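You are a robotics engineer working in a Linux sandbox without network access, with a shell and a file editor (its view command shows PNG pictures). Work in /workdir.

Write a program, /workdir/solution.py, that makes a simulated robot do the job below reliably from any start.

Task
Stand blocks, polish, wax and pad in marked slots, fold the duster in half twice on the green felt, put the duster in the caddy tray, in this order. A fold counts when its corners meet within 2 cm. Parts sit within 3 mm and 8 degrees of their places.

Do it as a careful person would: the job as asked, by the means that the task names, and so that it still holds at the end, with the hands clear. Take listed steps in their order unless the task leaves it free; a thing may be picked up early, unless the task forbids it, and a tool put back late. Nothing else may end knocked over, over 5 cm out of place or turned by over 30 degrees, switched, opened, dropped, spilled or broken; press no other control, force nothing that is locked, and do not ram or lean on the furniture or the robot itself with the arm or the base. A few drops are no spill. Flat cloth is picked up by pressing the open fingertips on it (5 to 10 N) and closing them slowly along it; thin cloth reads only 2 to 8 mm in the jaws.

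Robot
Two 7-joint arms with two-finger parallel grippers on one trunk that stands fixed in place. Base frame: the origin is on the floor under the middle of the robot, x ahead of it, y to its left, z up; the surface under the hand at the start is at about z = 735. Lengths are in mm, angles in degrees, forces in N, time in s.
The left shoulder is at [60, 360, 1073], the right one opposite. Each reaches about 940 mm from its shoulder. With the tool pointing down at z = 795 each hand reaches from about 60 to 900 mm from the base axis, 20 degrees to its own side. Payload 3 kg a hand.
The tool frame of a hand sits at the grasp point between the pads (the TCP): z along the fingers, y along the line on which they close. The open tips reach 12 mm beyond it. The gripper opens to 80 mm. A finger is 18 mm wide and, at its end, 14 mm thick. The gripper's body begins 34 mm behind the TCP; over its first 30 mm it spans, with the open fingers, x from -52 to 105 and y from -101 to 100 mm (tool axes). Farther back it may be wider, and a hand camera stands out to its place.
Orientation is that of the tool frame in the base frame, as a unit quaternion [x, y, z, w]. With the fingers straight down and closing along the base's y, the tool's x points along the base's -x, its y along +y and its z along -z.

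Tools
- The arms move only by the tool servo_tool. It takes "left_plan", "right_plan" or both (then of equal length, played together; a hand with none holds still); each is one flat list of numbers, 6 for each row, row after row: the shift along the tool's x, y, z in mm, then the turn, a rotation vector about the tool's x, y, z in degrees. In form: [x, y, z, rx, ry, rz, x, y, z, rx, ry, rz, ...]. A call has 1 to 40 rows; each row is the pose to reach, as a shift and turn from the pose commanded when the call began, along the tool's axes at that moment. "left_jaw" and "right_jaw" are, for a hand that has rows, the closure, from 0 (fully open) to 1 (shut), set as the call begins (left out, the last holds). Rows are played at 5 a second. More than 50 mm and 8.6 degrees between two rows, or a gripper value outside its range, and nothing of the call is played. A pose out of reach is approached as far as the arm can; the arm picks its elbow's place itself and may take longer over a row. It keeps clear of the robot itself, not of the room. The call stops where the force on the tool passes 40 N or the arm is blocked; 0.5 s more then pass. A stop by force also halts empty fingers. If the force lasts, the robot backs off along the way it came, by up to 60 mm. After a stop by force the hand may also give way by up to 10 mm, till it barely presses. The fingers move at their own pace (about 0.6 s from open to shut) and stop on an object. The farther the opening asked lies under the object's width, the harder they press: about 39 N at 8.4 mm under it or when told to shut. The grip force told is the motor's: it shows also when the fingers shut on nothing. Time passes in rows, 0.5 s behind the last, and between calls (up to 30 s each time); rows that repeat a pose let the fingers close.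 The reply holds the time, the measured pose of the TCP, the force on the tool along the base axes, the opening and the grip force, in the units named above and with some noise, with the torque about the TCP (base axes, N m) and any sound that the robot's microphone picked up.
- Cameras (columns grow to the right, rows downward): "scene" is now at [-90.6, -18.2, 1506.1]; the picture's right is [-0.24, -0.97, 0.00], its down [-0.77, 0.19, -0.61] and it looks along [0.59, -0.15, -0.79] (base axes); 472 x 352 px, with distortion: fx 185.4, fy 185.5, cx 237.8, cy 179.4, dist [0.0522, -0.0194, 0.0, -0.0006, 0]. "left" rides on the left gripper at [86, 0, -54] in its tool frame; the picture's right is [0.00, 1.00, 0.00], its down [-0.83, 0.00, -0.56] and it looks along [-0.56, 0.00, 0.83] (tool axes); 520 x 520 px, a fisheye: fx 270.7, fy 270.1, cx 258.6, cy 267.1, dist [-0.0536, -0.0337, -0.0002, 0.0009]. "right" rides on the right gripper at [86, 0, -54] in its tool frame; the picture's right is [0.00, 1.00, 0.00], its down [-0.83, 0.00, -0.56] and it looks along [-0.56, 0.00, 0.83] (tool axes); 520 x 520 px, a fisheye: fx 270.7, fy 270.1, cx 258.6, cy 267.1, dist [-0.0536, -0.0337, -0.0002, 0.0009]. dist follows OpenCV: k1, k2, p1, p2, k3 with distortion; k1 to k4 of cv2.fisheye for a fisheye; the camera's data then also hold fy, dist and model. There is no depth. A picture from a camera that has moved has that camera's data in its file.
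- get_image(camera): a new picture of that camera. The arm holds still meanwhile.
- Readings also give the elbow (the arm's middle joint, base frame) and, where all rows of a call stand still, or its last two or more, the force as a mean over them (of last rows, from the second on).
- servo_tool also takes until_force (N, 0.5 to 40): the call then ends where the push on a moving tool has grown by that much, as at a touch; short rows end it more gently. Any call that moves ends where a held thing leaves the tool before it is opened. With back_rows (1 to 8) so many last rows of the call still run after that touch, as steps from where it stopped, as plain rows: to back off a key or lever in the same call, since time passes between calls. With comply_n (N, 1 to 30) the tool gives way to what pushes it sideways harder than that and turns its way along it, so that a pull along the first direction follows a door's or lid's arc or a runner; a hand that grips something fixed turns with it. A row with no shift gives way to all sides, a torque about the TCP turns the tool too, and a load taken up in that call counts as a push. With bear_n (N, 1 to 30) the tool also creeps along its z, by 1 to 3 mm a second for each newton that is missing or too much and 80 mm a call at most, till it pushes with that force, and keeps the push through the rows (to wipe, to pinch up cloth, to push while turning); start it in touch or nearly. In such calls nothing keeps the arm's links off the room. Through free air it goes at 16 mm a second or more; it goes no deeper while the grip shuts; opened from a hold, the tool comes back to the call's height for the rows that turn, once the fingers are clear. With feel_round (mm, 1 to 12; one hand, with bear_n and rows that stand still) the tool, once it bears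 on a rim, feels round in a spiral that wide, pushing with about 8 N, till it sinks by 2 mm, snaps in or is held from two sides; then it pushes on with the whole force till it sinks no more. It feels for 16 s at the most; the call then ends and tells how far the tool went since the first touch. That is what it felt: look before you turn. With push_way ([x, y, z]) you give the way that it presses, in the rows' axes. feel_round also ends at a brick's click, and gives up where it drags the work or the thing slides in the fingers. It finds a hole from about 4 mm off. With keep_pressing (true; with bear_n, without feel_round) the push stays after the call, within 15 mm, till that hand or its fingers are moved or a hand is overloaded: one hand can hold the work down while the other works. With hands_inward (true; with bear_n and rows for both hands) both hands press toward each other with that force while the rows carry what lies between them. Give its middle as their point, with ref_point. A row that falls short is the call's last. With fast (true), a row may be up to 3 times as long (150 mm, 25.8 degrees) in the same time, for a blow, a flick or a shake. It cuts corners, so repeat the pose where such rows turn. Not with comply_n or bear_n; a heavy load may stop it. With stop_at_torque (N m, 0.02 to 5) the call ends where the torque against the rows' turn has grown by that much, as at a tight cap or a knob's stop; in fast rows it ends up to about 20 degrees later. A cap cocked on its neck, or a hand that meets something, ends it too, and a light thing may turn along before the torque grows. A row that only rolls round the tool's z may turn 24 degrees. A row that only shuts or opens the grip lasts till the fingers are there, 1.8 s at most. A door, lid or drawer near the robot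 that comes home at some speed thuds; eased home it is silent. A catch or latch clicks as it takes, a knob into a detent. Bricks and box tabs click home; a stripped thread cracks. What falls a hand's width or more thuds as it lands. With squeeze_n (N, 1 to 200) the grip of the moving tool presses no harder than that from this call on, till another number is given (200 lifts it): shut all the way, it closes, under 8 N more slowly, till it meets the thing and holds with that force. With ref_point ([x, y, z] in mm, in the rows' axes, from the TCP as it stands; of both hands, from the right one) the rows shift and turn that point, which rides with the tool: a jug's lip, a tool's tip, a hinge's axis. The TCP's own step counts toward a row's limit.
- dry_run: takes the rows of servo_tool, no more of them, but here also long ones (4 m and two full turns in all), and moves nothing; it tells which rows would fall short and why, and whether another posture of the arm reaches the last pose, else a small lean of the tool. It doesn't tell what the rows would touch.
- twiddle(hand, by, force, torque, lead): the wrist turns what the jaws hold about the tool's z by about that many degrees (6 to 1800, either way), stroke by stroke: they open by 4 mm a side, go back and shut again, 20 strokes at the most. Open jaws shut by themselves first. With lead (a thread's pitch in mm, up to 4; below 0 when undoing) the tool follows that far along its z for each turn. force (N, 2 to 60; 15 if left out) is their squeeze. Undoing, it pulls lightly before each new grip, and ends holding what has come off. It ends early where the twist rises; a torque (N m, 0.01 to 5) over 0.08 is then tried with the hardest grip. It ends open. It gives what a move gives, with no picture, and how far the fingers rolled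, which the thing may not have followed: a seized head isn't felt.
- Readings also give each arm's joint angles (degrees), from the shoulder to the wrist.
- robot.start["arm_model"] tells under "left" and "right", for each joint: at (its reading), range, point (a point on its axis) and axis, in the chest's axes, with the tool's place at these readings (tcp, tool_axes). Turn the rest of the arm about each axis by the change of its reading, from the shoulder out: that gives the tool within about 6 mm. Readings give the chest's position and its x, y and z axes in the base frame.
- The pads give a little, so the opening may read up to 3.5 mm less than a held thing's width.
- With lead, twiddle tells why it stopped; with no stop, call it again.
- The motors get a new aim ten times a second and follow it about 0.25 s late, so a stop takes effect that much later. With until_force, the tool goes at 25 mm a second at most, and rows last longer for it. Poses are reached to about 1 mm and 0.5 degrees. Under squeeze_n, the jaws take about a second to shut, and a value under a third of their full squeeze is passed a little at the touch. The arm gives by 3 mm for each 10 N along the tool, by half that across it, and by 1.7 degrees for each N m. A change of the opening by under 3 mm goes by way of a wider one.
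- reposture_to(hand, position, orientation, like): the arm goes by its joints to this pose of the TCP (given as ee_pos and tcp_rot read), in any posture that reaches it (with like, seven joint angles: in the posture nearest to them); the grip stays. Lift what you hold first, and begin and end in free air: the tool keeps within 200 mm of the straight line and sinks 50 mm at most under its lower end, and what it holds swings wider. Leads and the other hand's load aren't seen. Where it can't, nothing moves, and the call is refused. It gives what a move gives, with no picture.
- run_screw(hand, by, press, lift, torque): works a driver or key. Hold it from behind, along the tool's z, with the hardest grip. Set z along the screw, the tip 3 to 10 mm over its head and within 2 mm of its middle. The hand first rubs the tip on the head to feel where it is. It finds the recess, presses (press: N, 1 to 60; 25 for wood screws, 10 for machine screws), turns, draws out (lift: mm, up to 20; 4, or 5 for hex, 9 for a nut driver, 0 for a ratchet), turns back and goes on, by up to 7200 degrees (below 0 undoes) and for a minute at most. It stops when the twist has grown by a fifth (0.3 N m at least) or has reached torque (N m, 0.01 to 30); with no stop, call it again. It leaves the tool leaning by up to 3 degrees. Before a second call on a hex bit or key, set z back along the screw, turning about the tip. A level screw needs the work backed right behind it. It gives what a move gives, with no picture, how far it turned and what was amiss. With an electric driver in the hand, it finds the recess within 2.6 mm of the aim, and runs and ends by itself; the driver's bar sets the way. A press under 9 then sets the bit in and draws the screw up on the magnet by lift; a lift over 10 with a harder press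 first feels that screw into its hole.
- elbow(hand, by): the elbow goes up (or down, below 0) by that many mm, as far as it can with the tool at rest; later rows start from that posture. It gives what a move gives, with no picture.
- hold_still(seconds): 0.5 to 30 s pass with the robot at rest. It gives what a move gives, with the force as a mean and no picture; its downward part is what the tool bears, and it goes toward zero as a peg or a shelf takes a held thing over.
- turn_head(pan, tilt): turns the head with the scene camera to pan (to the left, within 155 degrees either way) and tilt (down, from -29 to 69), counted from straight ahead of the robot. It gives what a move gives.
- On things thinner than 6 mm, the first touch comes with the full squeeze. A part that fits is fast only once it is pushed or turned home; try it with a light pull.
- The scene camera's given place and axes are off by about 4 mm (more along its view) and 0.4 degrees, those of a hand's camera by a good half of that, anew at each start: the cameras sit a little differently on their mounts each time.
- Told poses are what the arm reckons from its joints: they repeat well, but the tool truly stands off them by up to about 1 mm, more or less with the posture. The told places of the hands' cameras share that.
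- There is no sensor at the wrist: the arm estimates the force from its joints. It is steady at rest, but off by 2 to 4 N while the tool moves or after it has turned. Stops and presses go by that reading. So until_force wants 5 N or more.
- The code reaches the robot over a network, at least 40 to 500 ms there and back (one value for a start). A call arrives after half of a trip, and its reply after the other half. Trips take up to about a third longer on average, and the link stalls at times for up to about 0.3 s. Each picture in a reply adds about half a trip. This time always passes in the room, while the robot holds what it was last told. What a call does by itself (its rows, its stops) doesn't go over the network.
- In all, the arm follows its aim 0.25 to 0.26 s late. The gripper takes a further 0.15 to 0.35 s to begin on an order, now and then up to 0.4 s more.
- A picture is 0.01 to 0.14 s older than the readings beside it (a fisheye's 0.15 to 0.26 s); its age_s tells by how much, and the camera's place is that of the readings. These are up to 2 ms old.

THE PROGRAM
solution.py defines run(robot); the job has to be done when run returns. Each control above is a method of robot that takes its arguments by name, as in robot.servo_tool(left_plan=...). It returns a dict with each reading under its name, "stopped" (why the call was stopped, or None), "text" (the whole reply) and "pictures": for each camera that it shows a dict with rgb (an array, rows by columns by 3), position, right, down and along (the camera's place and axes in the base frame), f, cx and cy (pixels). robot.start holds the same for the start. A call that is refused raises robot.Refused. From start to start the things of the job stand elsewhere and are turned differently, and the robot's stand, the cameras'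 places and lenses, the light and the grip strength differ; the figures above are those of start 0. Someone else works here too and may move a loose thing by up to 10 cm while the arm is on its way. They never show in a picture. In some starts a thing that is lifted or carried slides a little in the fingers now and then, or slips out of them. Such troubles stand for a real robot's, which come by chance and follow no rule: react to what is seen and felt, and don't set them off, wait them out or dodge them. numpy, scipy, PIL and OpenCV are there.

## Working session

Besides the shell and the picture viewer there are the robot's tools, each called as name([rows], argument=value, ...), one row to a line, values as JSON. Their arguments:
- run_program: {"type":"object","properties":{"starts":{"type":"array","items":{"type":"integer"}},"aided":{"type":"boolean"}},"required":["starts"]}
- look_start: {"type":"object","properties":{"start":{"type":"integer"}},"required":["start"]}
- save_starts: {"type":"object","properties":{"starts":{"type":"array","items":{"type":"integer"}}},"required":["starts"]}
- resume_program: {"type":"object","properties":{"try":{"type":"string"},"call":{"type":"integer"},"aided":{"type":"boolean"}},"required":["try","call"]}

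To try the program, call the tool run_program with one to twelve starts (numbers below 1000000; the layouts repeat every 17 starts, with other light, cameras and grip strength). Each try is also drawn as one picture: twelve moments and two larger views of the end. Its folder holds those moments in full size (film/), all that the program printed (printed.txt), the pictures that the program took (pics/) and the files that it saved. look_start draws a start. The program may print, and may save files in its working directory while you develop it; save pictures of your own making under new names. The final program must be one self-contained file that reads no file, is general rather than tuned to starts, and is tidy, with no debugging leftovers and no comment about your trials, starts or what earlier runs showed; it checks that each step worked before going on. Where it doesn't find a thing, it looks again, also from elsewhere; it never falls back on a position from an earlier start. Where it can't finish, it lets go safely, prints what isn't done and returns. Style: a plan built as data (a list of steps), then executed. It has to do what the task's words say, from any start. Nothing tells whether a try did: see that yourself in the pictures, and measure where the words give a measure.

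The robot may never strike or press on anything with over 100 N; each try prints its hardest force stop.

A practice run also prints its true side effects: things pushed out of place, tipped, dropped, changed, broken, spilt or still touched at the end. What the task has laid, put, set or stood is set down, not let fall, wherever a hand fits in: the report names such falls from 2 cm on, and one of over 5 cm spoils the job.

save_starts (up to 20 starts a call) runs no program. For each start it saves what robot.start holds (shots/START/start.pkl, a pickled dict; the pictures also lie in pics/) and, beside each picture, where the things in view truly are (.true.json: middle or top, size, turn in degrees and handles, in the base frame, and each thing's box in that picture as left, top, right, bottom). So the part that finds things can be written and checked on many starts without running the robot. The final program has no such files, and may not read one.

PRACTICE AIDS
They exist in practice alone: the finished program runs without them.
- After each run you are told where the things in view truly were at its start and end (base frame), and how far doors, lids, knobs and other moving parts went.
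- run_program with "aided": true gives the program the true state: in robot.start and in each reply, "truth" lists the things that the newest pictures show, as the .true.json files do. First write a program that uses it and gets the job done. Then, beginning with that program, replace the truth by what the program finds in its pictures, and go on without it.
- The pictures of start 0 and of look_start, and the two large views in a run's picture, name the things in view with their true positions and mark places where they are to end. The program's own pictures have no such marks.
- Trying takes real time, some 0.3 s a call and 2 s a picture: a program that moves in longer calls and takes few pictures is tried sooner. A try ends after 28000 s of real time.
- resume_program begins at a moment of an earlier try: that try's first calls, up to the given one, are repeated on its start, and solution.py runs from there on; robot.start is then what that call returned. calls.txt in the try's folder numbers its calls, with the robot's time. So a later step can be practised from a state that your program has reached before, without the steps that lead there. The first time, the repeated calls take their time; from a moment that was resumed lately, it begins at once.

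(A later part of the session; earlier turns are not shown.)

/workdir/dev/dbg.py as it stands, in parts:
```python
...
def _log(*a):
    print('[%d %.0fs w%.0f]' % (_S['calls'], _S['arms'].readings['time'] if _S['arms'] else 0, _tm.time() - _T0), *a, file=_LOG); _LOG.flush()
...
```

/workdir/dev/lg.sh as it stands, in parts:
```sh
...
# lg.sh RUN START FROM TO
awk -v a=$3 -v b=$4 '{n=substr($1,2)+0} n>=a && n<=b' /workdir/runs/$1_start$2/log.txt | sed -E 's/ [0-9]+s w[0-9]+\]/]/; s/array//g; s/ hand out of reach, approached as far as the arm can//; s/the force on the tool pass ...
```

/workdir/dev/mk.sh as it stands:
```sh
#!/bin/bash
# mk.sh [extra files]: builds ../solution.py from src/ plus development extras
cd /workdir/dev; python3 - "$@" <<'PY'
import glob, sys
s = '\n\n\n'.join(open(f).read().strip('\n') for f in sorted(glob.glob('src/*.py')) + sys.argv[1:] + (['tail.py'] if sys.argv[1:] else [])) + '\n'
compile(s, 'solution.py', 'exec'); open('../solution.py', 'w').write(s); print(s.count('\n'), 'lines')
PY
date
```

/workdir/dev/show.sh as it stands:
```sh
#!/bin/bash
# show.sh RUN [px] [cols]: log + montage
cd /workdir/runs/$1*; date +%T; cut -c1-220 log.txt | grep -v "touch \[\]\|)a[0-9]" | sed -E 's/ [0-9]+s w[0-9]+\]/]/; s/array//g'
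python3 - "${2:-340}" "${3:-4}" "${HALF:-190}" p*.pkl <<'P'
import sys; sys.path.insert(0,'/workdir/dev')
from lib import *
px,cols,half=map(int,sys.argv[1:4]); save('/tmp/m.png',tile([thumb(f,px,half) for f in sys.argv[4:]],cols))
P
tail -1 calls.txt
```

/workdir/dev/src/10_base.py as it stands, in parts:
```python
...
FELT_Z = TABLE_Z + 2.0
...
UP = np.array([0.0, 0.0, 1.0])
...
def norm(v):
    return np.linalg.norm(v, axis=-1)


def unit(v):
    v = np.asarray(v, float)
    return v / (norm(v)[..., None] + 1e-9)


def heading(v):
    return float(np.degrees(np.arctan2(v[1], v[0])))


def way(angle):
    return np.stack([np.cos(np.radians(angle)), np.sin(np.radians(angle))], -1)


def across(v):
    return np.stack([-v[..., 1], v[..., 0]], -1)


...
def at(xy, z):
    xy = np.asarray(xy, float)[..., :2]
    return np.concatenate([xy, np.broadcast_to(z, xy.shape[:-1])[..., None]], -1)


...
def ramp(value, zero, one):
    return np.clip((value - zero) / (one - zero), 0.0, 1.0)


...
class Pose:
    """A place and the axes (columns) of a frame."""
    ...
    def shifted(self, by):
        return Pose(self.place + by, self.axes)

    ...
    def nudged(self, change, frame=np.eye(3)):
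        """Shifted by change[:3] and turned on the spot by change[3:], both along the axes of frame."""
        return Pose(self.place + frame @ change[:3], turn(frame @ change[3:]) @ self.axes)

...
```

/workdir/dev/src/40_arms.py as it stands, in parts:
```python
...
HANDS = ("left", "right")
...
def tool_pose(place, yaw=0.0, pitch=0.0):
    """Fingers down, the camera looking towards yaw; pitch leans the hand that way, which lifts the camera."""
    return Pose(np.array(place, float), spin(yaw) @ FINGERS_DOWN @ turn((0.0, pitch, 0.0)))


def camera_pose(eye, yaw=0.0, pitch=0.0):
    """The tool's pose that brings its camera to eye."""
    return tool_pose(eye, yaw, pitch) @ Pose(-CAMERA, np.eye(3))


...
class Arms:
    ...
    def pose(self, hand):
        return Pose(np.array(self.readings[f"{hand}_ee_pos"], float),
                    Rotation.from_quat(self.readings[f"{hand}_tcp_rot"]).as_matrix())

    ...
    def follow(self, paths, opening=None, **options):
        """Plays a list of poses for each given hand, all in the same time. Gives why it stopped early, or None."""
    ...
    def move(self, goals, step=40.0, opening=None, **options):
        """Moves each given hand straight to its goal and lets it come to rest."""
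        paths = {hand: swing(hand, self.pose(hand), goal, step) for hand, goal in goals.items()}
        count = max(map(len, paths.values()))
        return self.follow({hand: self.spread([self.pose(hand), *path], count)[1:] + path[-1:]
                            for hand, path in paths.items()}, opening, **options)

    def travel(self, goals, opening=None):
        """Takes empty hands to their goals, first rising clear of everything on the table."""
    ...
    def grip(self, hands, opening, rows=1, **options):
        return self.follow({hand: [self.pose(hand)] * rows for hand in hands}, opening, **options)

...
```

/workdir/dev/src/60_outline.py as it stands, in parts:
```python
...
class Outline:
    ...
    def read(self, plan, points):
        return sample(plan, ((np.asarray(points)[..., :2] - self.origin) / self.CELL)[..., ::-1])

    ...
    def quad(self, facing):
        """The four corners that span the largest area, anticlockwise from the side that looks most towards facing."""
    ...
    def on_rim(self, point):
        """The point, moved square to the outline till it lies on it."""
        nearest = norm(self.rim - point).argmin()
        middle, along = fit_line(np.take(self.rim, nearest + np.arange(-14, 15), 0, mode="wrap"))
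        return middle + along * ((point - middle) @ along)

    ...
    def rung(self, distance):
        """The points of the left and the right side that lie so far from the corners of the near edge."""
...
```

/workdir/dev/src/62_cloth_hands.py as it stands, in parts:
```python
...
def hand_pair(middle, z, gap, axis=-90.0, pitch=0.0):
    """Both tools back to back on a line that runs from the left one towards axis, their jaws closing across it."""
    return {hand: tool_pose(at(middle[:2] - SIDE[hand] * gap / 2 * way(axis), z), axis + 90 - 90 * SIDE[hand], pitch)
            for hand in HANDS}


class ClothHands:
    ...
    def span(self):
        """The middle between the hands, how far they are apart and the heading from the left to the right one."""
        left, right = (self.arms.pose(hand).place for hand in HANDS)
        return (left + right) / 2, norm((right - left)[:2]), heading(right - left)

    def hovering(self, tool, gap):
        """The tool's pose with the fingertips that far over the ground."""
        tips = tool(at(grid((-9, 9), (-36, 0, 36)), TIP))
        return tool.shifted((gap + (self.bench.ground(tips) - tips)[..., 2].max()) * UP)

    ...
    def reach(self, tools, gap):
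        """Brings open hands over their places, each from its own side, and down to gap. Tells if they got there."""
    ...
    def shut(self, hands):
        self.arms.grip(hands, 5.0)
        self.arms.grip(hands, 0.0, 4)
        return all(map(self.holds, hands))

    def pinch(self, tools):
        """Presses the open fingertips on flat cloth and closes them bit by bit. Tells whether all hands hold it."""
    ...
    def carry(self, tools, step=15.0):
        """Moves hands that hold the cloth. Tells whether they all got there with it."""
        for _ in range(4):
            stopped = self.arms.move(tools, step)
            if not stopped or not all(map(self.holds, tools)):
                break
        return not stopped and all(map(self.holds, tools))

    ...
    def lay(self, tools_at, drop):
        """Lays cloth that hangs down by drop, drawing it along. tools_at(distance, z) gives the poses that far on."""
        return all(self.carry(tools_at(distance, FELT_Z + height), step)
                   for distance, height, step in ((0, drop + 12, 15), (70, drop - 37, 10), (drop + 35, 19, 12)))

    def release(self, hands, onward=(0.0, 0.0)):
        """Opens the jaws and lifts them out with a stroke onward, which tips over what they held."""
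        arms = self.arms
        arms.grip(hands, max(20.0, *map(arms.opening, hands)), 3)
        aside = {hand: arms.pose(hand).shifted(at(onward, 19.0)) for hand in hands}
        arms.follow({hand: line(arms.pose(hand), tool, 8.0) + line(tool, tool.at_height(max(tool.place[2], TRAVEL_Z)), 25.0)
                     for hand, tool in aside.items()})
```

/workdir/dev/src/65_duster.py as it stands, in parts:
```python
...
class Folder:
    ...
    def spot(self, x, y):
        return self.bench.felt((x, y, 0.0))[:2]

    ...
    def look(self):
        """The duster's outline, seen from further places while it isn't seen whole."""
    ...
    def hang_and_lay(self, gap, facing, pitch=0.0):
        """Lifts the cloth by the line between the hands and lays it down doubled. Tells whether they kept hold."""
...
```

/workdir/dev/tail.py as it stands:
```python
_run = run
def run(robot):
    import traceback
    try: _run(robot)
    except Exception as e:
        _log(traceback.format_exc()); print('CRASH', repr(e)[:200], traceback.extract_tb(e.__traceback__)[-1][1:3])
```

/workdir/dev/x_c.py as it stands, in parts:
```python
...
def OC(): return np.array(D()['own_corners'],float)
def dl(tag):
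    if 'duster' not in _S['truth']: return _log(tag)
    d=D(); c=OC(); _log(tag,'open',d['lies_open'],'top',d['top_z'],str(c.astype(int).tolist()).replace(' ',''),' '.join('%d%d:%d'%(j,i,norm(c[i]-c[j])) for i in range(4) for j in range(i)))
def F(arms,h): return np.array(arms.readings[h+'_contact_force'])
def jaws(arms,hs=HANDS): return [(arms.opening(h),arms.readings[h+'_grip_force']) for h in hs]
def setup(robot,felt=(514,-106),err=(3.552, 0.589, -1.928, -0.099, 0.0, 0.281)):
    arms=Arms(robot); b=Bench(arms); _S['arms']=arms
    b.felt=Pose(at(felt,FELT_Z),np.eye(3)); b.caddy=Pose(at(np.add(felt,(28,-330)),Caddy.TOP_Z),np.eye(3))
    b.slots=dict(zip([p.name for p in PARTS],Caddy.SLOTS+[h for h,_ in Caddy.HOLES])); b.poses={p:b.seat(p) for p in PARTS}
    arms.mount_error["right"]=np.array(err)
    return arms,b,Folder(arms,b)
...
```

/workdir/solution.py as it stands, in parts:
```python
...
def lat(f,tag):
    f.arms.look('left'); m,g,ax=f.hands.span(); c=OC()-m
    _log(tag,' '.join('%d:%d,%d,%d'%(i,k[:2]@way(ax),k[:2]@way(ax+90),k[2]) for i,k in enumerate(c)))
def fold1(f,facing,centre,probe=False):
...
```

resume_program(try="058_start45", call=232, aided=true)

```text
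start 45: the program ran to its end; ended at 540 s after 41 calls; force stops 0; side effects: duster is still touched; picture: runs/061_start45/film.png
truly, at the start (base frame, mm): purple sanding block middle [378.0, 11.0, 767.0], turned 9.0 degrees; red sanding block middle [509.0, 240.0, 765.0], turned -142.0 degrees; orange sanding block middle [416.0, 279.0, 765.0], turned 173.0 degrees; green sanding block middle [484.0, 55.0, 767.0], turned 94.0 degrees; blue sanding block middle [489.0, 173.0, 765.0], turned -102.0 degrees; polish bottle middle [570.0, 246.0, 782.0], turned -79.0 degrees; wax tin middle [401.0, 190.0, 762.0], turned 154.0 degrees; buffing pad middle [311.0, 203.0, 773.0], turned -74.0 degrees; duster middle [684.0, 224.0, 752.0], its own corners [[620.0, 305.0, 736.0], [704.0, 322.0, 746.0], [693.0, 132.0, 736.0], [584.0, 206.0, 736.0]], 26% lying open; green felt top [464.0, -56.0, 737.0], turned 90.0 degrees; caddy tray top [576.0, -386.0, 741.0], turned -90.0 degrees; finishing caddy middle [492.0, -386.0, 752.0], turned -90.0 degrees
truly, at the end (base frame, mm): purple sanding block middle [341.0, -292.0, 773.0], turned -90.0 degrees; red sanding block middle [342.0, -339.0, 773.0], turned 90.0 degrees; orange sanding block middle [342.0, -386.0, 773.0], turned 90.0 degrees; green sanding block middle [341.0, -433.0, 773.0], turned 90.0 degrees; blue sanding block middle [342.0, -480.0, 773.0], turned 91.0 degrees; polish bottle middle [420.0, -309.0, 790.0], turned -78.0 degrees; wax tin middle [421.0, -386.0, 770.0], turned 133.0 degrees; buffing pad middle [421.0, -464.0, 781.0], turned -74.0 degrees; duster middle [493.0, -40.0, 740.0], its own corners [[579.0, -143.0, 755.0], [576.0, -153.0, 743.0], [330.0, -37.0, 738.0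], [342.0, -43.0, 746.0]], 48% lying open; green felt top [464.0, -56.0, 737.0], turned 90.0 degrees; caddy tray top [576.0, -386.0, 741.0], turned -90.0 degrees; finishing caddy middle [492.0, -386.0, 752.0], turned -90.0 degrees
```

```bash
cd /workdir/dev && ./show.sh 061 280 5
```

```text
05:56:00
[2] look 0.93 open 0.89 top 750.0 [[372,-189,741],[606,-176,748],[609,112,750],[376,99,745]] 01:234 02:383 12:288 03:288 13:358 23:233
[4] reach True [([-0.5, -0.5, -0.3]), ([ 0.7, -0.4,  0.2])]
[11] shut True ([(1.9, 31.9), (1.9, 32.4)], [([518.,  99., 753.]), ([ 517., -176.,  754.])])
[14] hung 0:147,-21,-145 1:138,8,-147 2:-148,24,-143 3:-135,-21,-139
[16] waited 0:148,-23,-145 1:139,7,-147 2:-148,20,-143 3:-135,-23,-139
[18] shaken 0:147,-23,-145 1:139,7,-147 2:-148,20,-144 3:-135,-23,-139
[21] lay True [(1.9, 32.1), (1.9, 32.4)]
[26] look 0.53 open 0.51 top 749.0 [[600,-167,743],[593,-162,739],[328,-37,738],[338,-40,746]] 01:9 02:301 12:293 03:291 13:282 23:13
[26] A [658.6 -44.7] [ 606.1 -159.3] B [387.4  79.8] [334.2 -29.8] 125.99322230198973
[28] reach True [([-0.5, -1.1,  0.9]), ([0.4, 0.7, 0. ])]
[30] down open 0.51 top 749.0 [[601,-166,743],[593,-162,739],[328,-37,738],[338,-40,746]] 01:9 02:301 12:293 03:291 13:282 23:13
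[30]      [(44.2, 0.7), (44.2, 1.0)] [751.7, 752.6]
[34] w22 open 0.5 top 750.0 [[593,-158,749],[593,-162,739],[329,-37,738],[339,-42,746]] 01:10 02:290 12:292 03:279 13:281 23:13
[34]      [(22.4, 0.1), (24.6, 0.1)] [751.9, 752.8]
[37] w10 open 0.49 top 753.0 [[583,-145,753],[583,-157,740],[330,-37,738],[342,-43,746]] 01:17 02:275 12:280 03:261 13:266 23:15
[37]      [(9.0, 0.5), (10.9, 4.1)] [751.8, 752.8]
[40] shut False ([(0.0, 25.2), (2.2, 31.8)], [([630., -35., 752.]), ([ 578., -144.,  756.])])
[41] after shut open 0.48 top 755.0 [[579,-143,755],[576,-153,743],[330,-37,738],[342,-43,746]] 01:15 02:271 12:272 03:257 13:258 23:15
[41]      [(0.0, 25.2), (2.2, 31.8)] [751.8, 755.8]
273 539.5 s get_image
```

View /tmp/m.png

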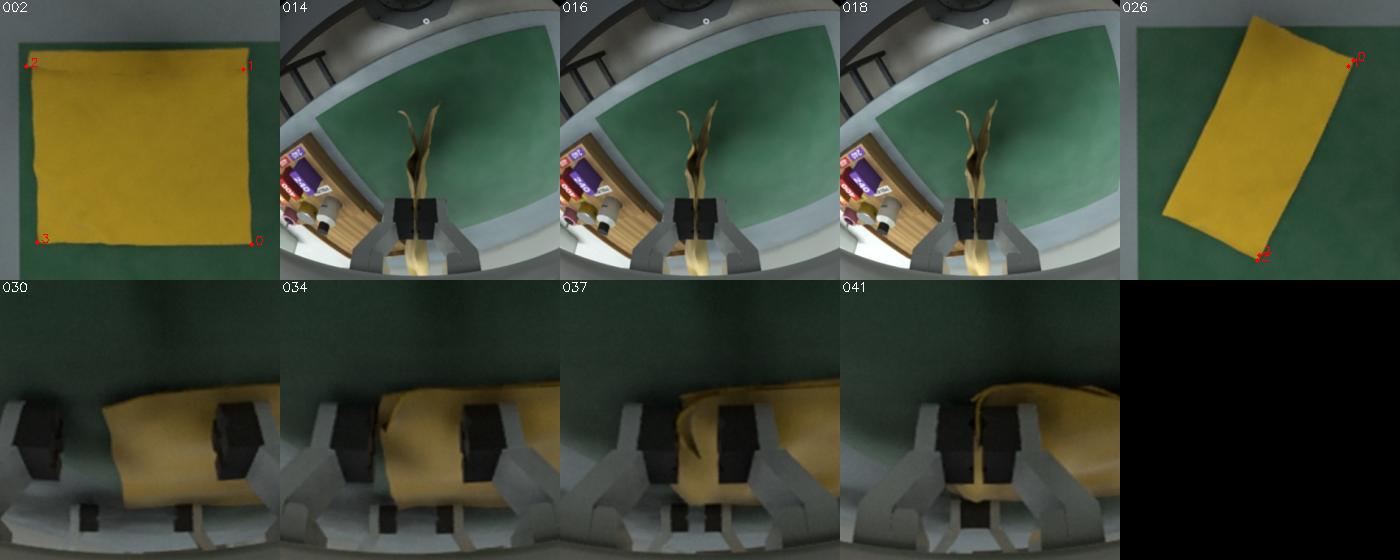

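```bash
cd /workdir/runs && for r in 044 045 046 047 048 052 053 061; do d=$(ls -d ${r}_*); echo $d $(stat -c %y $d/solution.py | cut -c12-19) $(stat -c %y $d/log.txt | cut -c12-19) $(stat -c %y $d/film.png | cut -c12-19) $(tail -1 $d/log.txt | cut -c1-20); done
```

```text
044_start1 01:32:49 01:33:36 00:00:00 [16 604s w46] pinch
045_start1 01:34:53 01:43:49 00:00:00 [119 775s w535] 87 4
046_start1 01:45:24 01:50:08 00:00:00 [48 690s w283] (4
047_start1 01:51:46 01:55:13 00:00:00 [26 681s w206] pinch
048_start1 01:58:30 02:00:38 00:00:00 [33 693s w127]
052_start1 02:09:08 02:13:08 00:00:00 [52 706s w239] (4
053_start1 02:14:24 02:20:59 00:00:00 [28 750s w394] (5
061_start45 05:40:00 05:54:53 00:00:00 [41 539s w892]
```

```bash
cd /workdir/dev && cp x_e.py x_e2_classic.py && cat > x_e.py <<'E'
def lat(f,tag,cam='left'):
    f.arms.look(cam); m,g,ax=f.hands.span(); c=OC()-m
    _log(tag,' '.join('%d:%d,%d,%d'%(i,k[:2]@way(ax),k[:2]@way(ax+90),k[2]) for i,k in enumerate(c)),jaws(f.arms))
def tilts(f):
    H=f.hands; o=f.look()
    left,right=map(o.on_rim,o.rung(f.HALF)); gap=norm(right-left)-17
    if not H.pinch(hand_pair((left+right)/2,0,gap,heading(right-left))): return False
    gap+=4; middle,_,axis=H.span(); mid=Pose(at(middle,FELT_Z+250),np.eye(3)); T=hand_pair(middle,FELT_Z+250,gap)
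    H.carry(T); lat(f,'hung')
    for ang in (20,0,38,0,-38,0):
        R=mid.nudged(np.r_[0,0,0,ang,0,0])@mid.inverse
        H.carry({h:R@t for h,t in T.items()},25); lat(f,'tilt%d'%ang)
def _see(f,tag):
    if not _S.get('frame'): return
    f.arms.look('right'); N,up=_S['frame']; c=OC()[:,:2]-N
    _log(tag,' '.join('%d:%d,%d'%(i,k@across(up),k@up) for i,k in enumerate(c)),jaws(f.arms),[float(f.arms.pose(h).place[2]) for h in HANDS])
def fold2(f,facing):
    H,a=f.hands,f.arms; o=f.look(); t=np.array([c.tip for c in o.quad(facing)])
    up=-across(unit(t[1]+t[2]-t[0]-t[3])); C=o.on_rim(t.mean(0)+up*72); N=o.on_rim(t.mean(0)-up*72); _S['frame']=N,up
    pitch=-10.0; P=[C-up*11,N+up*2]; gap=norm(P[0]-P[1]); _log(C,N,gap)
    T=hand_pair((P[0]+P[1])/2,0,gap,heading(-up),pitch)
    if not H.reach(T,5.0): return
    a.grip(['right'],None,5,bear_n=7); _see(f,'down')
    for k in range(2):
        a.follow({'right':[a.pose('right').shifted(at(up,0.0)*d) for d in (2,4,6,8,8)]},bear_n=7); _see(f,'in%d'%(8*k+8))
    a.grip(HANDS,None,5,bear_n=7)
    for w in (36,29,22): a.grip(HANDS,w,bear_n=7)
    _see(f,'w22'); a.move({h:a.pose(h).shifted(4*UP) for h in HANDS})
    if not H.shut(HANDS): return
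    f.hang_and_lay(H.span()[1]+8,facing-90,pitch); return True
def run(robot):
    arms,b,f=setup(robot,(464,-60),[0.206, 0.777, -1.511, -0.072, 0.09, 0.065])
    if robot.start['time']<470: return tilts(f)
    fold2(f,65) and f.look()
E
./mk.sh dbg.py x_c.py x_e.py
```

```text
2171 lines
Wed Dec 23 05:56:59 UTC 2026
```

resume_program(try="061_start45", call=258, aided=true)

```text
start 45: the program ran to its end; ended at 573 s after 29 calls; force stops 0; side effects: none; picture: runs/062_start45/film.png
truly, at the start (base frame, mm): purple sanding block middle [378.0, 11.0, 767.0], turned 9.0 degrees; red sanding block middle [509.0, 240.0, 765.0], turned -142.0 degrees; orange sanding block middle [416.0, 279.0, 765.0], turned 173.0 degrees; green sanding block middle [484.0, 55.0, 767.0], turned 94.0 degrees; blue sanding block middle [489.0, 173.0, 765.0], turned -102.0 degrees; polish bottle middle [570.0, 246.0, 782.0], turned -79.0 degrees; wax tin middle [401.0, 190.0, 762.0], turned 154.0 degrees; buffing pad middle [311.0, 203.0, 773.0], turned -74.0 degrees; duster middle [684.0, 224.0, 752.0], its own corners [[620.0, 305.0, 736.0], [704.0, 322.0, 746.0], [693.0, 132.0, 736.0], [584.0, 206.0, 736.0]], 26% lying open; green felt top [464.0, -56.0, 737.0], turned 90.0 degrees; caddy tray top [576.0, -386.0, 741.0], turned -90.0 degrees; finishing caddy middle [492.0, -386.0, 752.0], turned -90.0 degrees
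truly, at the end (base frame, mm): purple sanding block middle [341.0, -292.0, 773.0], turned -90.0 degrees; red sanding block middle [342.0, -339.0, 773.0], turned 90.0 degrees; orange sanding block middle [342.0, -386.0, 773.0], turned 90.0 degrees; green sanding block middle [341.0, -433.0, 773.0], turned 90.0 degrees; blue sanding block middle [342.0, -480.0, 773.0], turned 91.0 degrees; polish bottle middle [420.0, -309.0, 790.0], turned -78.0 degrees; wax tin middle [421.0, -386.0, 770.0], turned 133.0 degrees; buffing pad middle [421.0, -464.0, 781.0], turned -74.0 degrees; duster middle [481.0, -6.0, 747.0], its own corners [[385.0, -81.0, 738.0], [451.0, 61.0, 738.0], [385.0, 58.0, 738.0], [394.0, -71.0, 745.0]], 35% lying open; green felt top [464.0, -56.0, 737.0], turned 90.0 degrees; caddy tray top [576.0, -386.0, 741.0], turned -90.0 degrees; finishing caddy middle [492.0, -386.0, 752.0], turned -90.0 degrees
```

resume_program(try="058_start45", call=232, aided=true)

```text
start 45: the program ran to its end; ended at 502 s after 25 calls; force stops 0; side effects: duster is still touched; picture: runs/063_start45/film.png
truly, at the start (base frame, mm): purple sanding block middle [378.0, 11.0, 767.0], turned 9.0 degrees; red sanding block middle [509.0, 240.0, 765.0], turned -142.0 degrees; orange sanding block middle [416.0, 279.0, 765.0], turned 173.0 degrees; green sanding block middle [484.0, 55.0, 767.0], turned 94.0 degrees; blue sanding block middle [489.0, 173.0, 765.0], turned -102.0 degrees; polish bottle middle [570.0, 246.0, 782.0], turned -79.0 degrees; wax tin middle [401.0, 190.0, 762.0], turned 154.0 degrees; buffing pad middle [311.0, 203.0, 773.0], turned -74.0 degrees; duster middle [684.0, 224.0, 752.0], its own corners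 [[620.0, 305.0, 736.0], [704.0, 322.0, 746.0], [693.0, 132.0, 736.0], [584.0, 206.0, 736.0]], 26% lying open; green felt top [464.0, -56.0, 737.0], turned 90.0 degrees; caddy tray top [576.0, -386.0, 741.0], turned -90.0 degrees; finishing caddy middle [492.0, -386.0, 752.0], turned -90.0 degrees
truly, at the end (base frame, mm): purple sanding block middle [341.0, -292.0, 773.0], turned -90.0 degrees; red sanding block middle [342.0, -339.0, 773.0], turned 90.0 degrees; orange sanding block middle [342.0, -386.0, 773.0], turned 90.0 degrees; green sanding block middle [341.0, -433.0, 773.0], turned 90.0 degrees; blue sanding block middle [342.0, -480.0, 773.0], turned 91.0 degrees; polish bottle middle [420.0, -309.0, 790.0], turned -78.0 degrees; wax tin middle [421.0, -386.0, 770.0], turned 133.0 degrees; buffing pad middle [421.0, -464.0, 781.0], turned -74.0 degrees; duster middle [518.0, -38.0, 907.0], its own corners [[500.0, -186.0, 841.0], [530.0, -181.0, 841.0], [539.0, 110.0, 843.0], [492.0, 96.0, 847.0]], 11% lying open; green felt top [464.0, -56.0, 737.0], turned 90.0 degrees; caddy tray top [576.0, -386.0, 741.0], turned -90.0 degrees; finishing caddy middle [492.0, -386.0, 752.0], turned -90.0 degrees
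```

```bash
cd /workdir/dev && ./show.sh 063 280 5;  HALF=120 ./show.sh 062 300 4
```

```text
06:06:00
[2] look 0.93 open 0.89 top 750.0 [[372,-189,741],[606,-176,748],[609,112,750],[376,99,745]] 01:234 02:383 12:288 03:288 13:358 23:233
[4] reach True [([-0.5, -0.9,  0.1]), ([ 0.9, -0.6,  0.2])]
[11] shut True ([(1.9, 31.9), (1.9, 31.9)], [([519.,  97., 752.]), ([ 517., -176.,  754.])])
[13] hung 0:146,-18,-146 1:140,11,-146 2:-149,21,-144 3:-133,-27,-138 [(1.9, 31.8), (1.9, 32.2)]
[15] tilt20 0:88,-17,-189 1:83,10,-186 2:-186,26,-85 3:-164,-33,-85 [(1.9, 31.9), (1.9, 31.6)]
[17] tilt0 0:145,-18,-146 1:139,10,-146 2:-150,19,-144 3:-135,-25,-138 [(1.9, 32.0), (1.9, 31.8)]
[19] tilt38 0:25,-15,-207 1:22,7,-202 2:-197,34,-23 3:-172,-34,-31 [(1.9, 32.3), (1.9, 31.7)]
[21] tilt0 0:147,-19,-146 1:141,9,-146 2:-148,19,-145 3:-134,-24,-140 [(1.9, 32.1), (1.9, 32.0)]
[23] tilt-38 0:197,-32,-26 1:198,14,-29 2:-30,15,-207 3:-24,-25,-195 [(1.9, 31.9), (1.9, 31.9)]
[25] tilt0 0:146,-18,-146 1:141,10,-146 2:-149,19,-145 3:-135,-26,-140 [(1.9, 32.2), (1.9, 32.0)]
257 502.2 s get_image
06:06:01
[2] look 0.53 open 0.51 top 749.0 [[600,-167,743],[593,-162,739],[328,-37,738],[338,-40,746]] 01:9 02:301 12:293 03:291 13:282 23:13
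[2] [526.5  27.1] [ 463.2 -107.3] 135.61198683193746
[4] reach True [([-0.9, -1. , -0.2]), ([0.6, 0.1, 0.2])]
[6] down 0:-149,4 1:-140,5 2:152,6 3:141,7 [(44.2, 0.2), (44.2, 0.1)] [756.8, 751.7]
[8] in8 0:-148,5 1:-138,7 2:151,6 3:138,8 [(44.2, 0.1), (44.2, 0.1)] [756.8, 751.4]
[10] in16 0:-147,5 1:-137,7 2:149,6 3:136,8 [(44.2, 0.0), (44.2, 0.0)] [756.8, 751.5]
[15] w22 0:-138,7 1:-137,9 2:149,12 3:132,14 [(25.0, 0.1), (21.8, 0.4)] [751.9, 751.5]
[18] shut True ([(1.9, 31.9), (1.9, 31.8)], [([521.,  15., 753.]), ([471., -89., 754.])])
[23] lay True [(1.9, 32.3), (1.9, 31.8)]
[29] look 0.36 open 0.35 top 779.0 [[385,-81,738],[451,61,738],[385,58,738],[394,-71,745]] 01:156 02:139 12:66 03:15 13:143 23:129
287 572.5 s get_image
```

View /tmp/m.png

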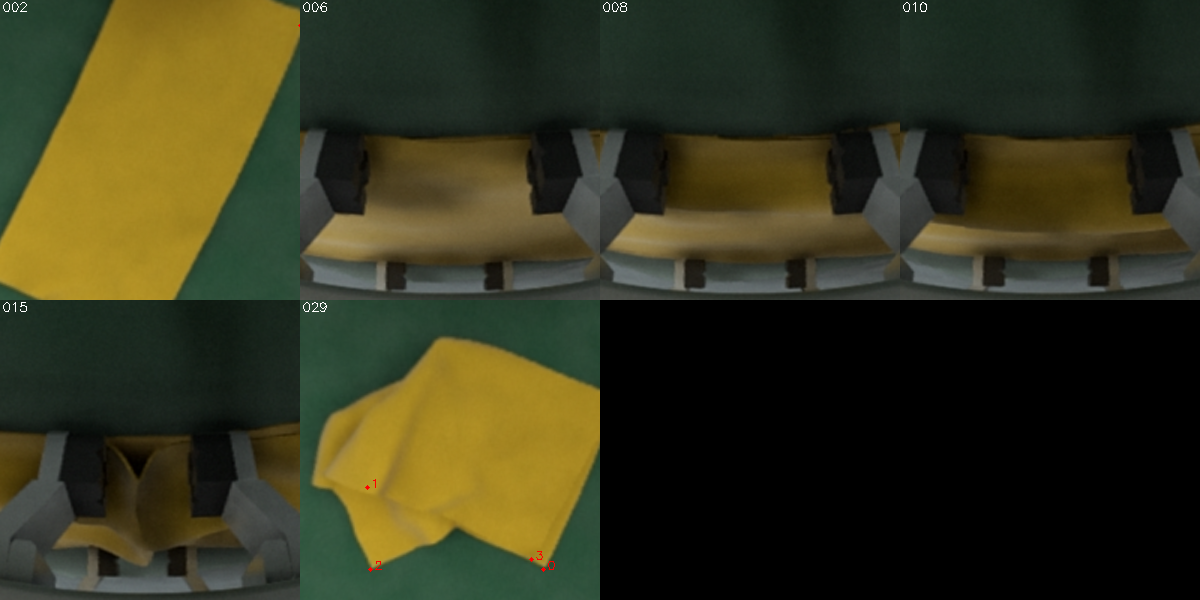

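```bash
cd /workdir/dev
for s in 41 44 47 50; do awk '/Done: fold the duster in half\./{p=1} p&&/look|after/{print} />> (Failed|Done: fold the duster in half again)/{p=0}' ../runs/060_start$s/log.txt | sed -E 's/\[\[.*\]\]//; s/ [0-9]+s w[0-9]+//' | grep -B2 -A1 "after shut" | tail -6; echo; done
python3 - <<'E'
s=open('x_e.py').read()
a=s.index("    pitch=-10.0;"); b=s.index("def run(")
s=s[:a]+'''    pitch=-10.0; drag,op=PAR; gap=norm(C-N)-11-7
    T=lambda d,z=0:hand_pair(C+up*(d-11-gap/2),z,gap,heading(-up),pitch)
    if not H.reach(T(0),30.0): return
    a.move({'left':H.hovering(T(0)['left'],5)},10)
    a.grip(['left'],None,5,bear_n=6)
    for w in (36,29,22): a.grip(['left'],w,bear_n=6)
    a.move({'left':a.pose('left').shifted(5*UP)}); H.shut(['left'])
    a.move({'left':T(drag,FELT_Z+19)['left'],'right':H.hovering(T(drag)['right'],24)},5); a.grip(['right'],op); _see(f,'drawn')
    a.move({'right':H.hovering(T(drag)['right'],5)},10)
    a.grip(['right'],None,5,bear_n=7); _see(f,'down')
    for w in (op-7,op-14,op-21,op-27): a.grip(['right'],w,bear_n=7)
    _see(f,'w'); a.move({'right':a.pose('right').shifted(4*UP)})
    if not H.shut(['right']): return
    f.hang_and_lay(gap+2,facing-90,pitch); return True
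PAR=12,42
'''+s[b:]
open('x_e.py','w').write(s)
E
./mk.sh dbg.py x_c.py x_e.py
```

```text
[309] look 0.52 open 0.5 top 751.0  01:13 02:300 12:289 03:293 13:282 23:8
[313] after reach open 0.51 top 750.0  01:13 02:300 12:289 03:293 13:282 23:8
[321] after shut open 0.47 top 760.0  01:14 02:292 12:277 03:287 13:273 23:6
[326] after reach open 0.44 top 772.0  01:15 02:249 12:234 03:246 13:230 23:5
[329] after shut open 0.44 top 769.0  01:23 02:238 12:215 03:239 13:216 23:4
[335] after lay open 0.25 top 766.0  01:24 02:36 12:13 03:17 13:7 23:18

[321] after reach open 0.5 top 754.0  01:283 02:293 12:10 03:5 13:281 23:291
[329] after shut open 0.49 top 749.0  01:283 02:291 12:8 03:11 13:277 23:286
[340] after shut open 0.47 top 759.0  01:282 02:289 12:7 03:11 13:273 23:280
[345] after reach open 0.44 top 773.0  01:250 02:256 12:7 03:11 13:242 23:248
[348] after shut open 0.43 top 774.0  01:242 02:246 12:4 03:24 13:218 23:222
[354] after lay open 0.26 top 771.0  01:18 02:21 12:14 03:26 13:37 23:26

[362] look 0.53 open 0.51 top 751.0  01:295 02:301 12:6 03:16 13:283 23:289
[366] after reach open 0.52 top 750.0  01:295 02:301 12:6 03:16 13:283 23:289
[374] after shut open 0.48 top 756.0  01:293 02:295 12:4 03:16 13:280 23:283
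[379] after reach open 0.46 top 766.0  01:257 02:258 12:4 03:16 13:245 23:246
[382] after shut open 0.44 top 770.0  01:246 02:247 12:3 03:24 13:225 23:226
[388] after lay open 0.25 top 768.0  01:21 02:22 12:2 03:20 13:6 23:8

[391] look 0.53 open 0.51 top 751.0  01:3 02:299 12:296 03:290 13:286 23:12
[395] after reach open 0.51 top 751.0  01:3 02:299 12:296 03:290 13:286 23:12
[403] after shut open 0.47 top 753.0  01:3 02:286 12:289 03:269 13:272 23:18
[408] after reach open 0.45 top 771.0  01:3 02:252 12:255 03:236 13:239 23:18
[411] after shut open 0.44 top 771.0  01:2 02:246 12:249 03:226 13:228 23:21
[417] after lay open 0.25 top 768.0  01:14 02:23 12:9 03:12 13:14 23:21

2175 lines
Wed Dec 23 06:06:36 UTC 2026
```

resume_program(try="061_start45", call=258, aided=true)

```text
start 45: the program ran to its end; ended at 582 s after 37 calls; force stops 0; side effects: none; picture: runs/064_start45/film.png
truly, at the start (base frame, mm): purple sanding block middle [378.0, 11.0, 767.0], turned 9.0 degrees; red sanding block middle [509.0, 240.0, 765.0], turned -142.0 degrees; orange sanding block middle [416.0, 279.0, 765.0], turned 173.0 degrees; green sanding block middle [484.0, 55.0, 767.0], turned 94.0 degrees; blue sanding block middle [489.0, 173.0, 765.0], turned -102.0 degrees; polish bottle middle [570.0, 246.0, 782.0], turned -79.0 degrees; wax tin middle [401.0, 190.0, 762.0], turned 154.0 degrees; buffing pad middle [311.0, 203.0, 773.0], turned -74.0 degrees; duster middle [684.0, 224.0, 752.0], its own corners [[620.0, 305.0, 736.0], [704.0, 322.0, 746.0], [693.0, 132.0, 736.0], [584.0, 206.0, 736.0]], 26% lying open; green felt top [464.0, -56.0, 737.0], turned 90.0 degrees; caddy tray top [576.0, -386.0, 741.0], turned -90.0 degrees;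 finishing caddy middle [492.0, -386.0, 752.0], turned -90.0 degrees
truly, at the end (base frame, mm): purple sanding block middle [341.0, -292.0, 773.0], turned -90.0 degrees; red sanding block middle [342.0, -339.0, 773.0], turned 90.0 degrees; orange sanding block middle [342.0, -386.0, 773.0], turned 90.0 degrees; green sanding block middle [341.0, -433.0, 773.0], turned 90.0 degrees; blue sanding block middle [342.0, -480.0, 773.0], turned 91.0 degrees; polish bottle middle [420.0, -309.0, 790.0], turned -78.0 degrees; wax tin middle [421.0, -386.0, 770.0], turned 133.0 degrees; buffing pad middle [421.0, -464.0, 781.0], turned -74.0 degrees; duster middle [480.0, -54.0, 741.0], its own corners [[396.0, -102.0, 738.0], [389.0, -85.0, 738.0], [382.0, -84.0, 740.0], [399.0, -94.0, 747.0]], 27% lying open; green felt top [464.0, -56.0, 737.0], turned 90.0 degrees; caddy tray top [576.0, -386.0, 741.0], turned -90.0 degrees; finishing caddy middle [492.0, -386.0, 752.0], turned -90.0 degrees
```

```bash
cd /workdir/dev && HALF=120 ./show.sh 064 280 4
```

```text
06:11:04
[2] look 0.53 open 0.51 top 749.0 [[600,-167,743],[593,-162,739],[328,-37,738],[338,-40,746]] 01:9 02:301 12:293 03:291 13:282 23:13
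[4] reach True [([-0.8, -1.1,  0.2]), ([0.2, 0.1, 0.2])]
[12] shut True ([(1.6, 31.8)], [([522.,  16., 754.])])
[15] drawn 0:-138,17 1:-133,14 2:145,22 3:133,26 [(1.6, 32.1), (42.2, 0.1)] [755.3, 775.5]
[18] down 0:-138,17 1:-133,14 2:145,22 3:133,26 [(1.6, 31.9), (42.2, 0.0)] [755.4, 752.1]
[23] w 0:-124,6 1:-132,13 2:140,19 3:119,18 [(1.6, 31.6), (14.4, 0.4)] [755.5, 752.1]
[26] shut True ([(2.6, 31.5)], [([472., -89., 753.])])
[31] lay True [(1.6, 32.0), (2.6, 32.3)]
[37] look 0.28 open 0.27 top 765.0 [[396,-102,738],[389,-85,738],[382,-84,740],[399,-94,747]] 01:18 02:22 12:7 03:12 13:16 23:20
295 581.4 s get_image
```

View /tmp/m.png

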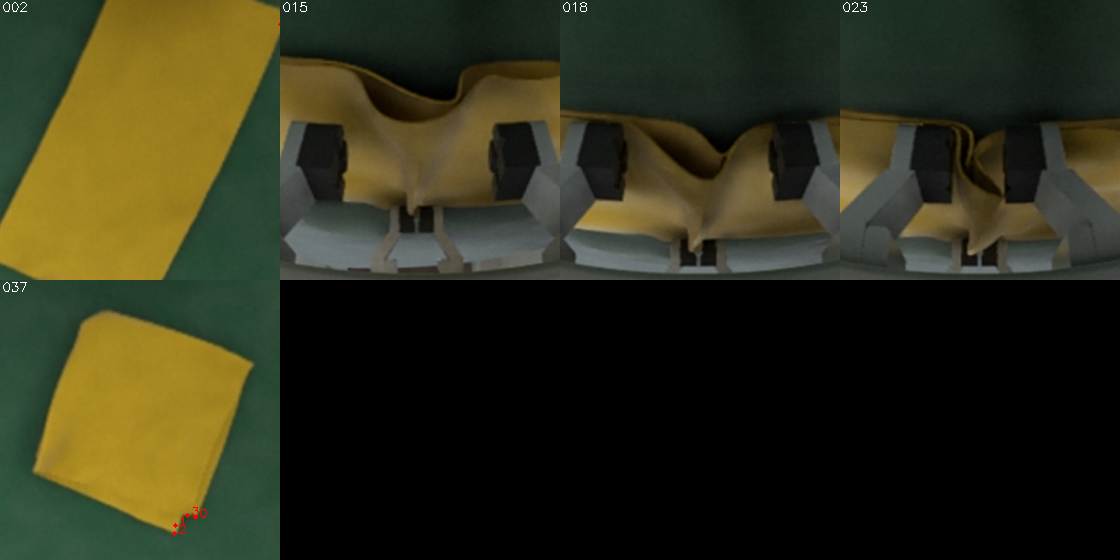

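```bash
cd /workdir/dev && python3 - <<'E'
s=open('x_e.py').read()
a=s.index("    a.move({'right':H.hovering(T(drag)['right'],5)},10)"); b=s.index("    f.hang_and_lay(gap+2")
s=s[:a]+'''    a.move({'right':H.hovering(T(drag)['right'],tip)},6); _see(f,'down')
    a.grip(['right'],28); a.grip(['right'],16); _see(f,'w')
    if not H.shut(['right']): return
'''+s[b:]
s=s.replace("drag,op=PAR","drag,op,tip=PAR").replace("PAR=12,42","PAR=12,44,5")
open('x_e.py','w').write(s)
E
./mk.sh dbg.py x_c.py x_e.py
```

```text
2173 lines
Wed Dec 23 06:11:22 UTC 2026
```

resume_program(try="061_start45", call=258, aided=true)

```text
start 45: the program ran to its end; ended at 575 s after 33 calls; force stops 0; side effects: none; picture: runs/065_start45/film.png
truly, at the start (base frame, mm): purple sanding block middle [378.0, 11.0, 767.0], turned 9.0 degrees; red sanding block middle [509.0, 240.0, 765.0], turned -142.0 degrees; orange sanding block middle [416.0, 279.0, 765.0], turned 173.0 degrees; green sanding block middle [484.0, 55.0, 767.0], turned 94.0 degrees; blue sanding block middle [489.0, 173.0, 765.0], turned -102.0 degrees; polish bottle middle [570.0, 246.0, 782.0], turned -79.0 degrees; wax tin middle [401.0, 190.0, 762.0], turned 154.0 degrees; buffing pad middle [311.0, 203.0, 773.0], turned -74.0 degrees; duster middle [684.0, 224.0, 752.0], its own corners [[620.0, 305.0, 736.0], [704.0, 322.0, 746.0], [693.0, 132.0, 736.0], [584.0, 206.0, 736.0]], 26% lying open; green felt top [464.0, -56.0, 737.0], turned 90.0 degrees; caddy tray top [576.0, -386.0, 741.0], turned -90.0 degrees; finishing caddy middle [492.0, -386.0, 752.0], turned -90.0 degrees
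truly, at the end (base frame, mm): purple sanding block middle [341.0, -292.0, 773.0], turned -90.0 degrees; red sanding block middle [342.0, -339.0, 773.0], turned 90.0 degrees; orange sanding block middle [342.0, -386.0, 773.0], turned 90.0 degrees; green sanding block middle [341.0, -433.0, 773.0], turned 90.0 degrees; blue sanding block middle [342.0, -480.0, 773.0], turned 91.0 degrees; polish bottle middle [420.0, -309.0, 790.0], turned -78.0 degrees; wax tin middle [421.0, -386.0, 770.0], turned 133.0 degrees; buffing pad middle [421.0, -464.0, 781.0], turned -74.0 degrees; duster middle [479.0, -48.0, 741.0], its own corners [[397.0, -94.0, 738.0], [400.0, -89.0, 739.0], [376.0, -63.0, 745.0], [394.0, -81.0, 747.0]], 28% lying open; green felt top [464.0, -56.0, 737.0], turned 90.0 degrees; caddy tray top [576.0, -386.0, 741.0], turned -90.0 degrees; finishing caddy middle [492.0, -386.0, 752.0], turned -90.0 degrees
```

```bash
cd /workdir/dev && HALF=120 ./show.sh 065 260 5; cp /tmp/m.png /tmp/a.png; sed -i 's/^PAR=.*/PAR=20,44,5/' x_e.py; ./mk.sh dbg.py x_c.py x_e.py
```

```text
06:15:33
[2] look 0.53 open 0.51 top 749.0 [[600,-167,743],[593,-162,739],[328,-37,738],[338,-40,746]] 01:9 02:301 12:293 03:291 13:282 23:13
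[4] reach True [([-0.9, -1.3,  0. ]), ([ 0. , -0.1,  0.2])]
[12] shut True ([(1.6, 32.0)], [([522.,  16., 754.])])
[15] drawn 0:-137,18 1:-132,15 2:145,23 3:132,27 [(1.6, 32.1), (44.2, 0.1)] [755.7, 774.6]
[17] down 0:-137,18 1:-132,15 2:145,23 3:132,27 [(1.6, 32.9), (44.2, 0.1)] [755.8, 756.6]
[20] w 0:-129,12 1:-128,13 2:145,23 3:132,26 [(1.6, 32.2), (15.4, 0.1)] [755.8, 756.6]
[22] shut True ([(2.6, 32.6)], [([472., -91., 757.])])
[27] lay True [(1.6, 31.9), (2.6, 31.9)]
[33] look 0.29 open 0.28 top 758.0 [[397,-94,738],[400,-89,739],[376,-63,745],[394,-81,747]] 01:5 02:38 12:35 03:16 13:12 23:25
291 574.6 s get_image
2173 lines
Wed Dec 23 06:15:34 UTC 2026
```

resume_program(try="061_start45", call=258, aided=true)

```text
start 45: the program ran to its end; ended at 577 s after 33 calls; force stops 0; side effects: none; picture: runs/066_start45/film.png
truly, at the start (base frame, mm): purple sanding block middle [378.0, 11.0, 767.0], turned 9.0 degrees; red sanding block middle [509.0, 240.0, 765.0], turned -142.0 degrees; orange sanding block middle [416.0, 279.0, 765.0], turned 173.0 degrees; green sanding block middle [484.0, 55.0, 767.0], turned 94.0 degrees; blue sanding block middle [489.0, 173.0, 765.0], turned -102.0 degrees; polish bottle middle [570.0, 246.0, 782.0], turned -79.0 degrees; wax tin middle [401.0, 190.0, 762.0], turned 154.0 degrees; buffing pad middle [311.0, 203.0, 773.0], turned -74.0 degrees; duster middle [684.0, 224.0, 752.0], its own corners [[620.0, 305.0, 736.0], [704.0, 322.0, 746.0], [693.0, 132.0, 736.0], [584.0, 206.0, 736.0]], 26% lying open; green felt top [464.0, -56.0, 737.0], turned 90.0 degrees; caddy tray top [576.0, -386.0, 741.0], turned -90.0 degrees; finishing caddy middle [492.0, -386.0, 752.0], turned -90.0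 degrees
truly, at the end (base frame, mm): purple sanding block middle [341.0, -292.0, 773.0], turned -90.0 degrees; red sanding block middle [342.0, -339.0, 773.0], turned 90.0 degrees; orange sanding block middle [342.0, -386.0, 773.0], turned 90.0 degrees; green sanding block middle [341.0, -433.0, 773.0], turned 90.0 degrees; blue sanding block middle [342.0, -480.0, 773.0], turned 91.0 degrees; polish bottle middle [420.0, -309.0, 790.0], turned -78.0 degrees; wax tin middle [421.0, -386.0, 770.0], turned 133.0 degrees; buffing pad middle [421.0, -464.0, 781.0], turned -74.0 degrees; duster middle [480.0, -52.0, 742.0], its own corners [[400.0, -103.0, 738.0], [392.0, -81.0, 738.0], [382.0, -82.0, 738.0], [398.0, -94.0, 747.0]], 27% lying open; green felt top [464.0, -56.0, 737.0], turned 90.0 degrees; caddy tray top [576.0, -386.0, 741.0], turned -90.0 degrees; finishing caddy middle [492.0, -386.0, 752.0], turned -90.0 degrees
```

```bash
cd /workdir/dev && HALF=120 ./show.sh 066 260 5; python3 -c "
import cv2,numpy as np; cv2.imwrite('/tmp/m.png',np.vstack([cv2.imread('/tmp/a.png'),cv2.imread('/tmp/m.png')])[:,260:])"
```

```text
06:20:10
[2] look 0.53 open 0.51 top 749.0 [[600,-167,743],[593,-162,739],[328,-37,738],[338,-40,746]] 01:9 02:301 12:293 03:291 13:282 23:13
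[4] reach True [([-1.2, -1. ,  0.1]), ([0.3, 0.1, 0.3])]
[12] shut True ([(1.6, 31.9)], [([522.,  16., 754.])])
[15] drawn 0:-133,21 1:-128,17 2:146,32 3:133,35 [(1.6, 31.9), (44.2, 0.1)] [755.7, 775.4]
[17] down 0:-133,21 1:-128,17 2:146,32 3:133,35 [(1.6, 32.1), (44.2, 0.0)] [755.7, 755.6]
[20] w 0:-125,15 1:-127,17 2:144,31 3:125,28 [(1.6, 32.0), (16.0, 0.1)] [755.7, 755.7]
[22] shut True ([(2.6, 32.3)], [([475., -83., 756.])])
[27] lay True [(1.6, 32.3), (3.2, 32.1)]
[33] look 0.28 open 0.27 top 762.0 [[400,-103,738],[392,-81,738],[382,-82,738],[398,-94,747]] 01:23 02:27 12:10 03:12 13:16 23:21
291 576.5 s get_image
```

View /tmp/m.png

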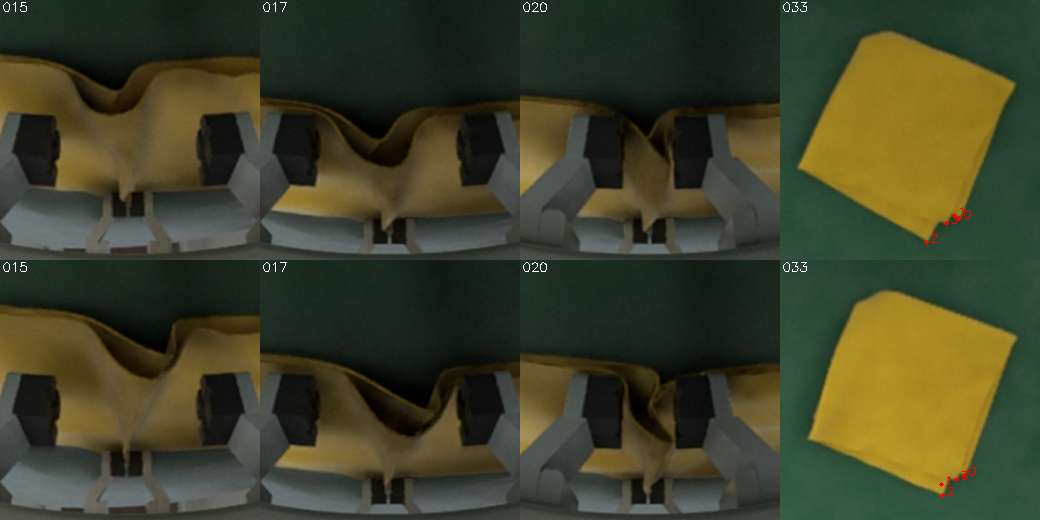

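```bash
cd /workdir/dev
cp x_e.py x_e3_ridge.py; cat > x_e.py <<'E'
def fold1(f):
    H=f.hands; o=f.look()
    left,right=map(o.on_rim,o.rung(f.HALF)); gap=norm(right-left)-17
    if not H.pinch(hand_pair((left+right)/2,0,gap,heading(right-left))): return False
    gap+=4; middle,_,axis=H.span()
    T=lambda d,z:hand_pair(f.spot(105-d,15),z,gap)
    H.carry(hand_pair(middle,FELT_Z+120,gap,axis)); H.carry(T(0,FELT_Z+185)); return H.lay(T,f.HALF)
def view_from(f,tag):
    f.arms.look('left'); dl(tag); _log('   ',jaws(f.arms,['right']),F(f.arms,'right'))
def fold2(f):
    H,a=f.hands,f.arms; mid,gap,axis=H.span(); R=gap/2; h,slack,rows=PAR
    H.release(['left'],35*way(180)); a.travel({'left':camera_pose(at(mid[:2]+(50,200),FELT_Z+340),-30,10)},80)
    def T(phi,z): return tool_pose(at(mid[:2]+(R-slack*ramp(phi,0,30))*way(axis+phi),z),axis+phi)
    for p0 in range(0,180,30):
        ph=np.linspace(p0,p0+30,rows+1)[1:]
        a.follow({'right':[T(p,FELT_Z+19+np.interp(p,(0,15,150,180),(0,h,h,4))) for p in ph]})
        if p0: view_from(f,'phi%d'%(p0+30))
    H.release(['right'],35*way(180)); return True
PAR=22,3,4
def run(robot):
    arms,b,f=setup(robot,(464,-60),[0.206, 0.777, -1.511, -0.072, 0.09, 0.065])
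    (robot.start['time']>470 or fold1(f)) and fold2(f) and f.look()
E
./mk.sh dbg.py x_c.py x_e.py
```

```text
2159 lines
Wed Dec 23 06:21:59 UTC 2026
```

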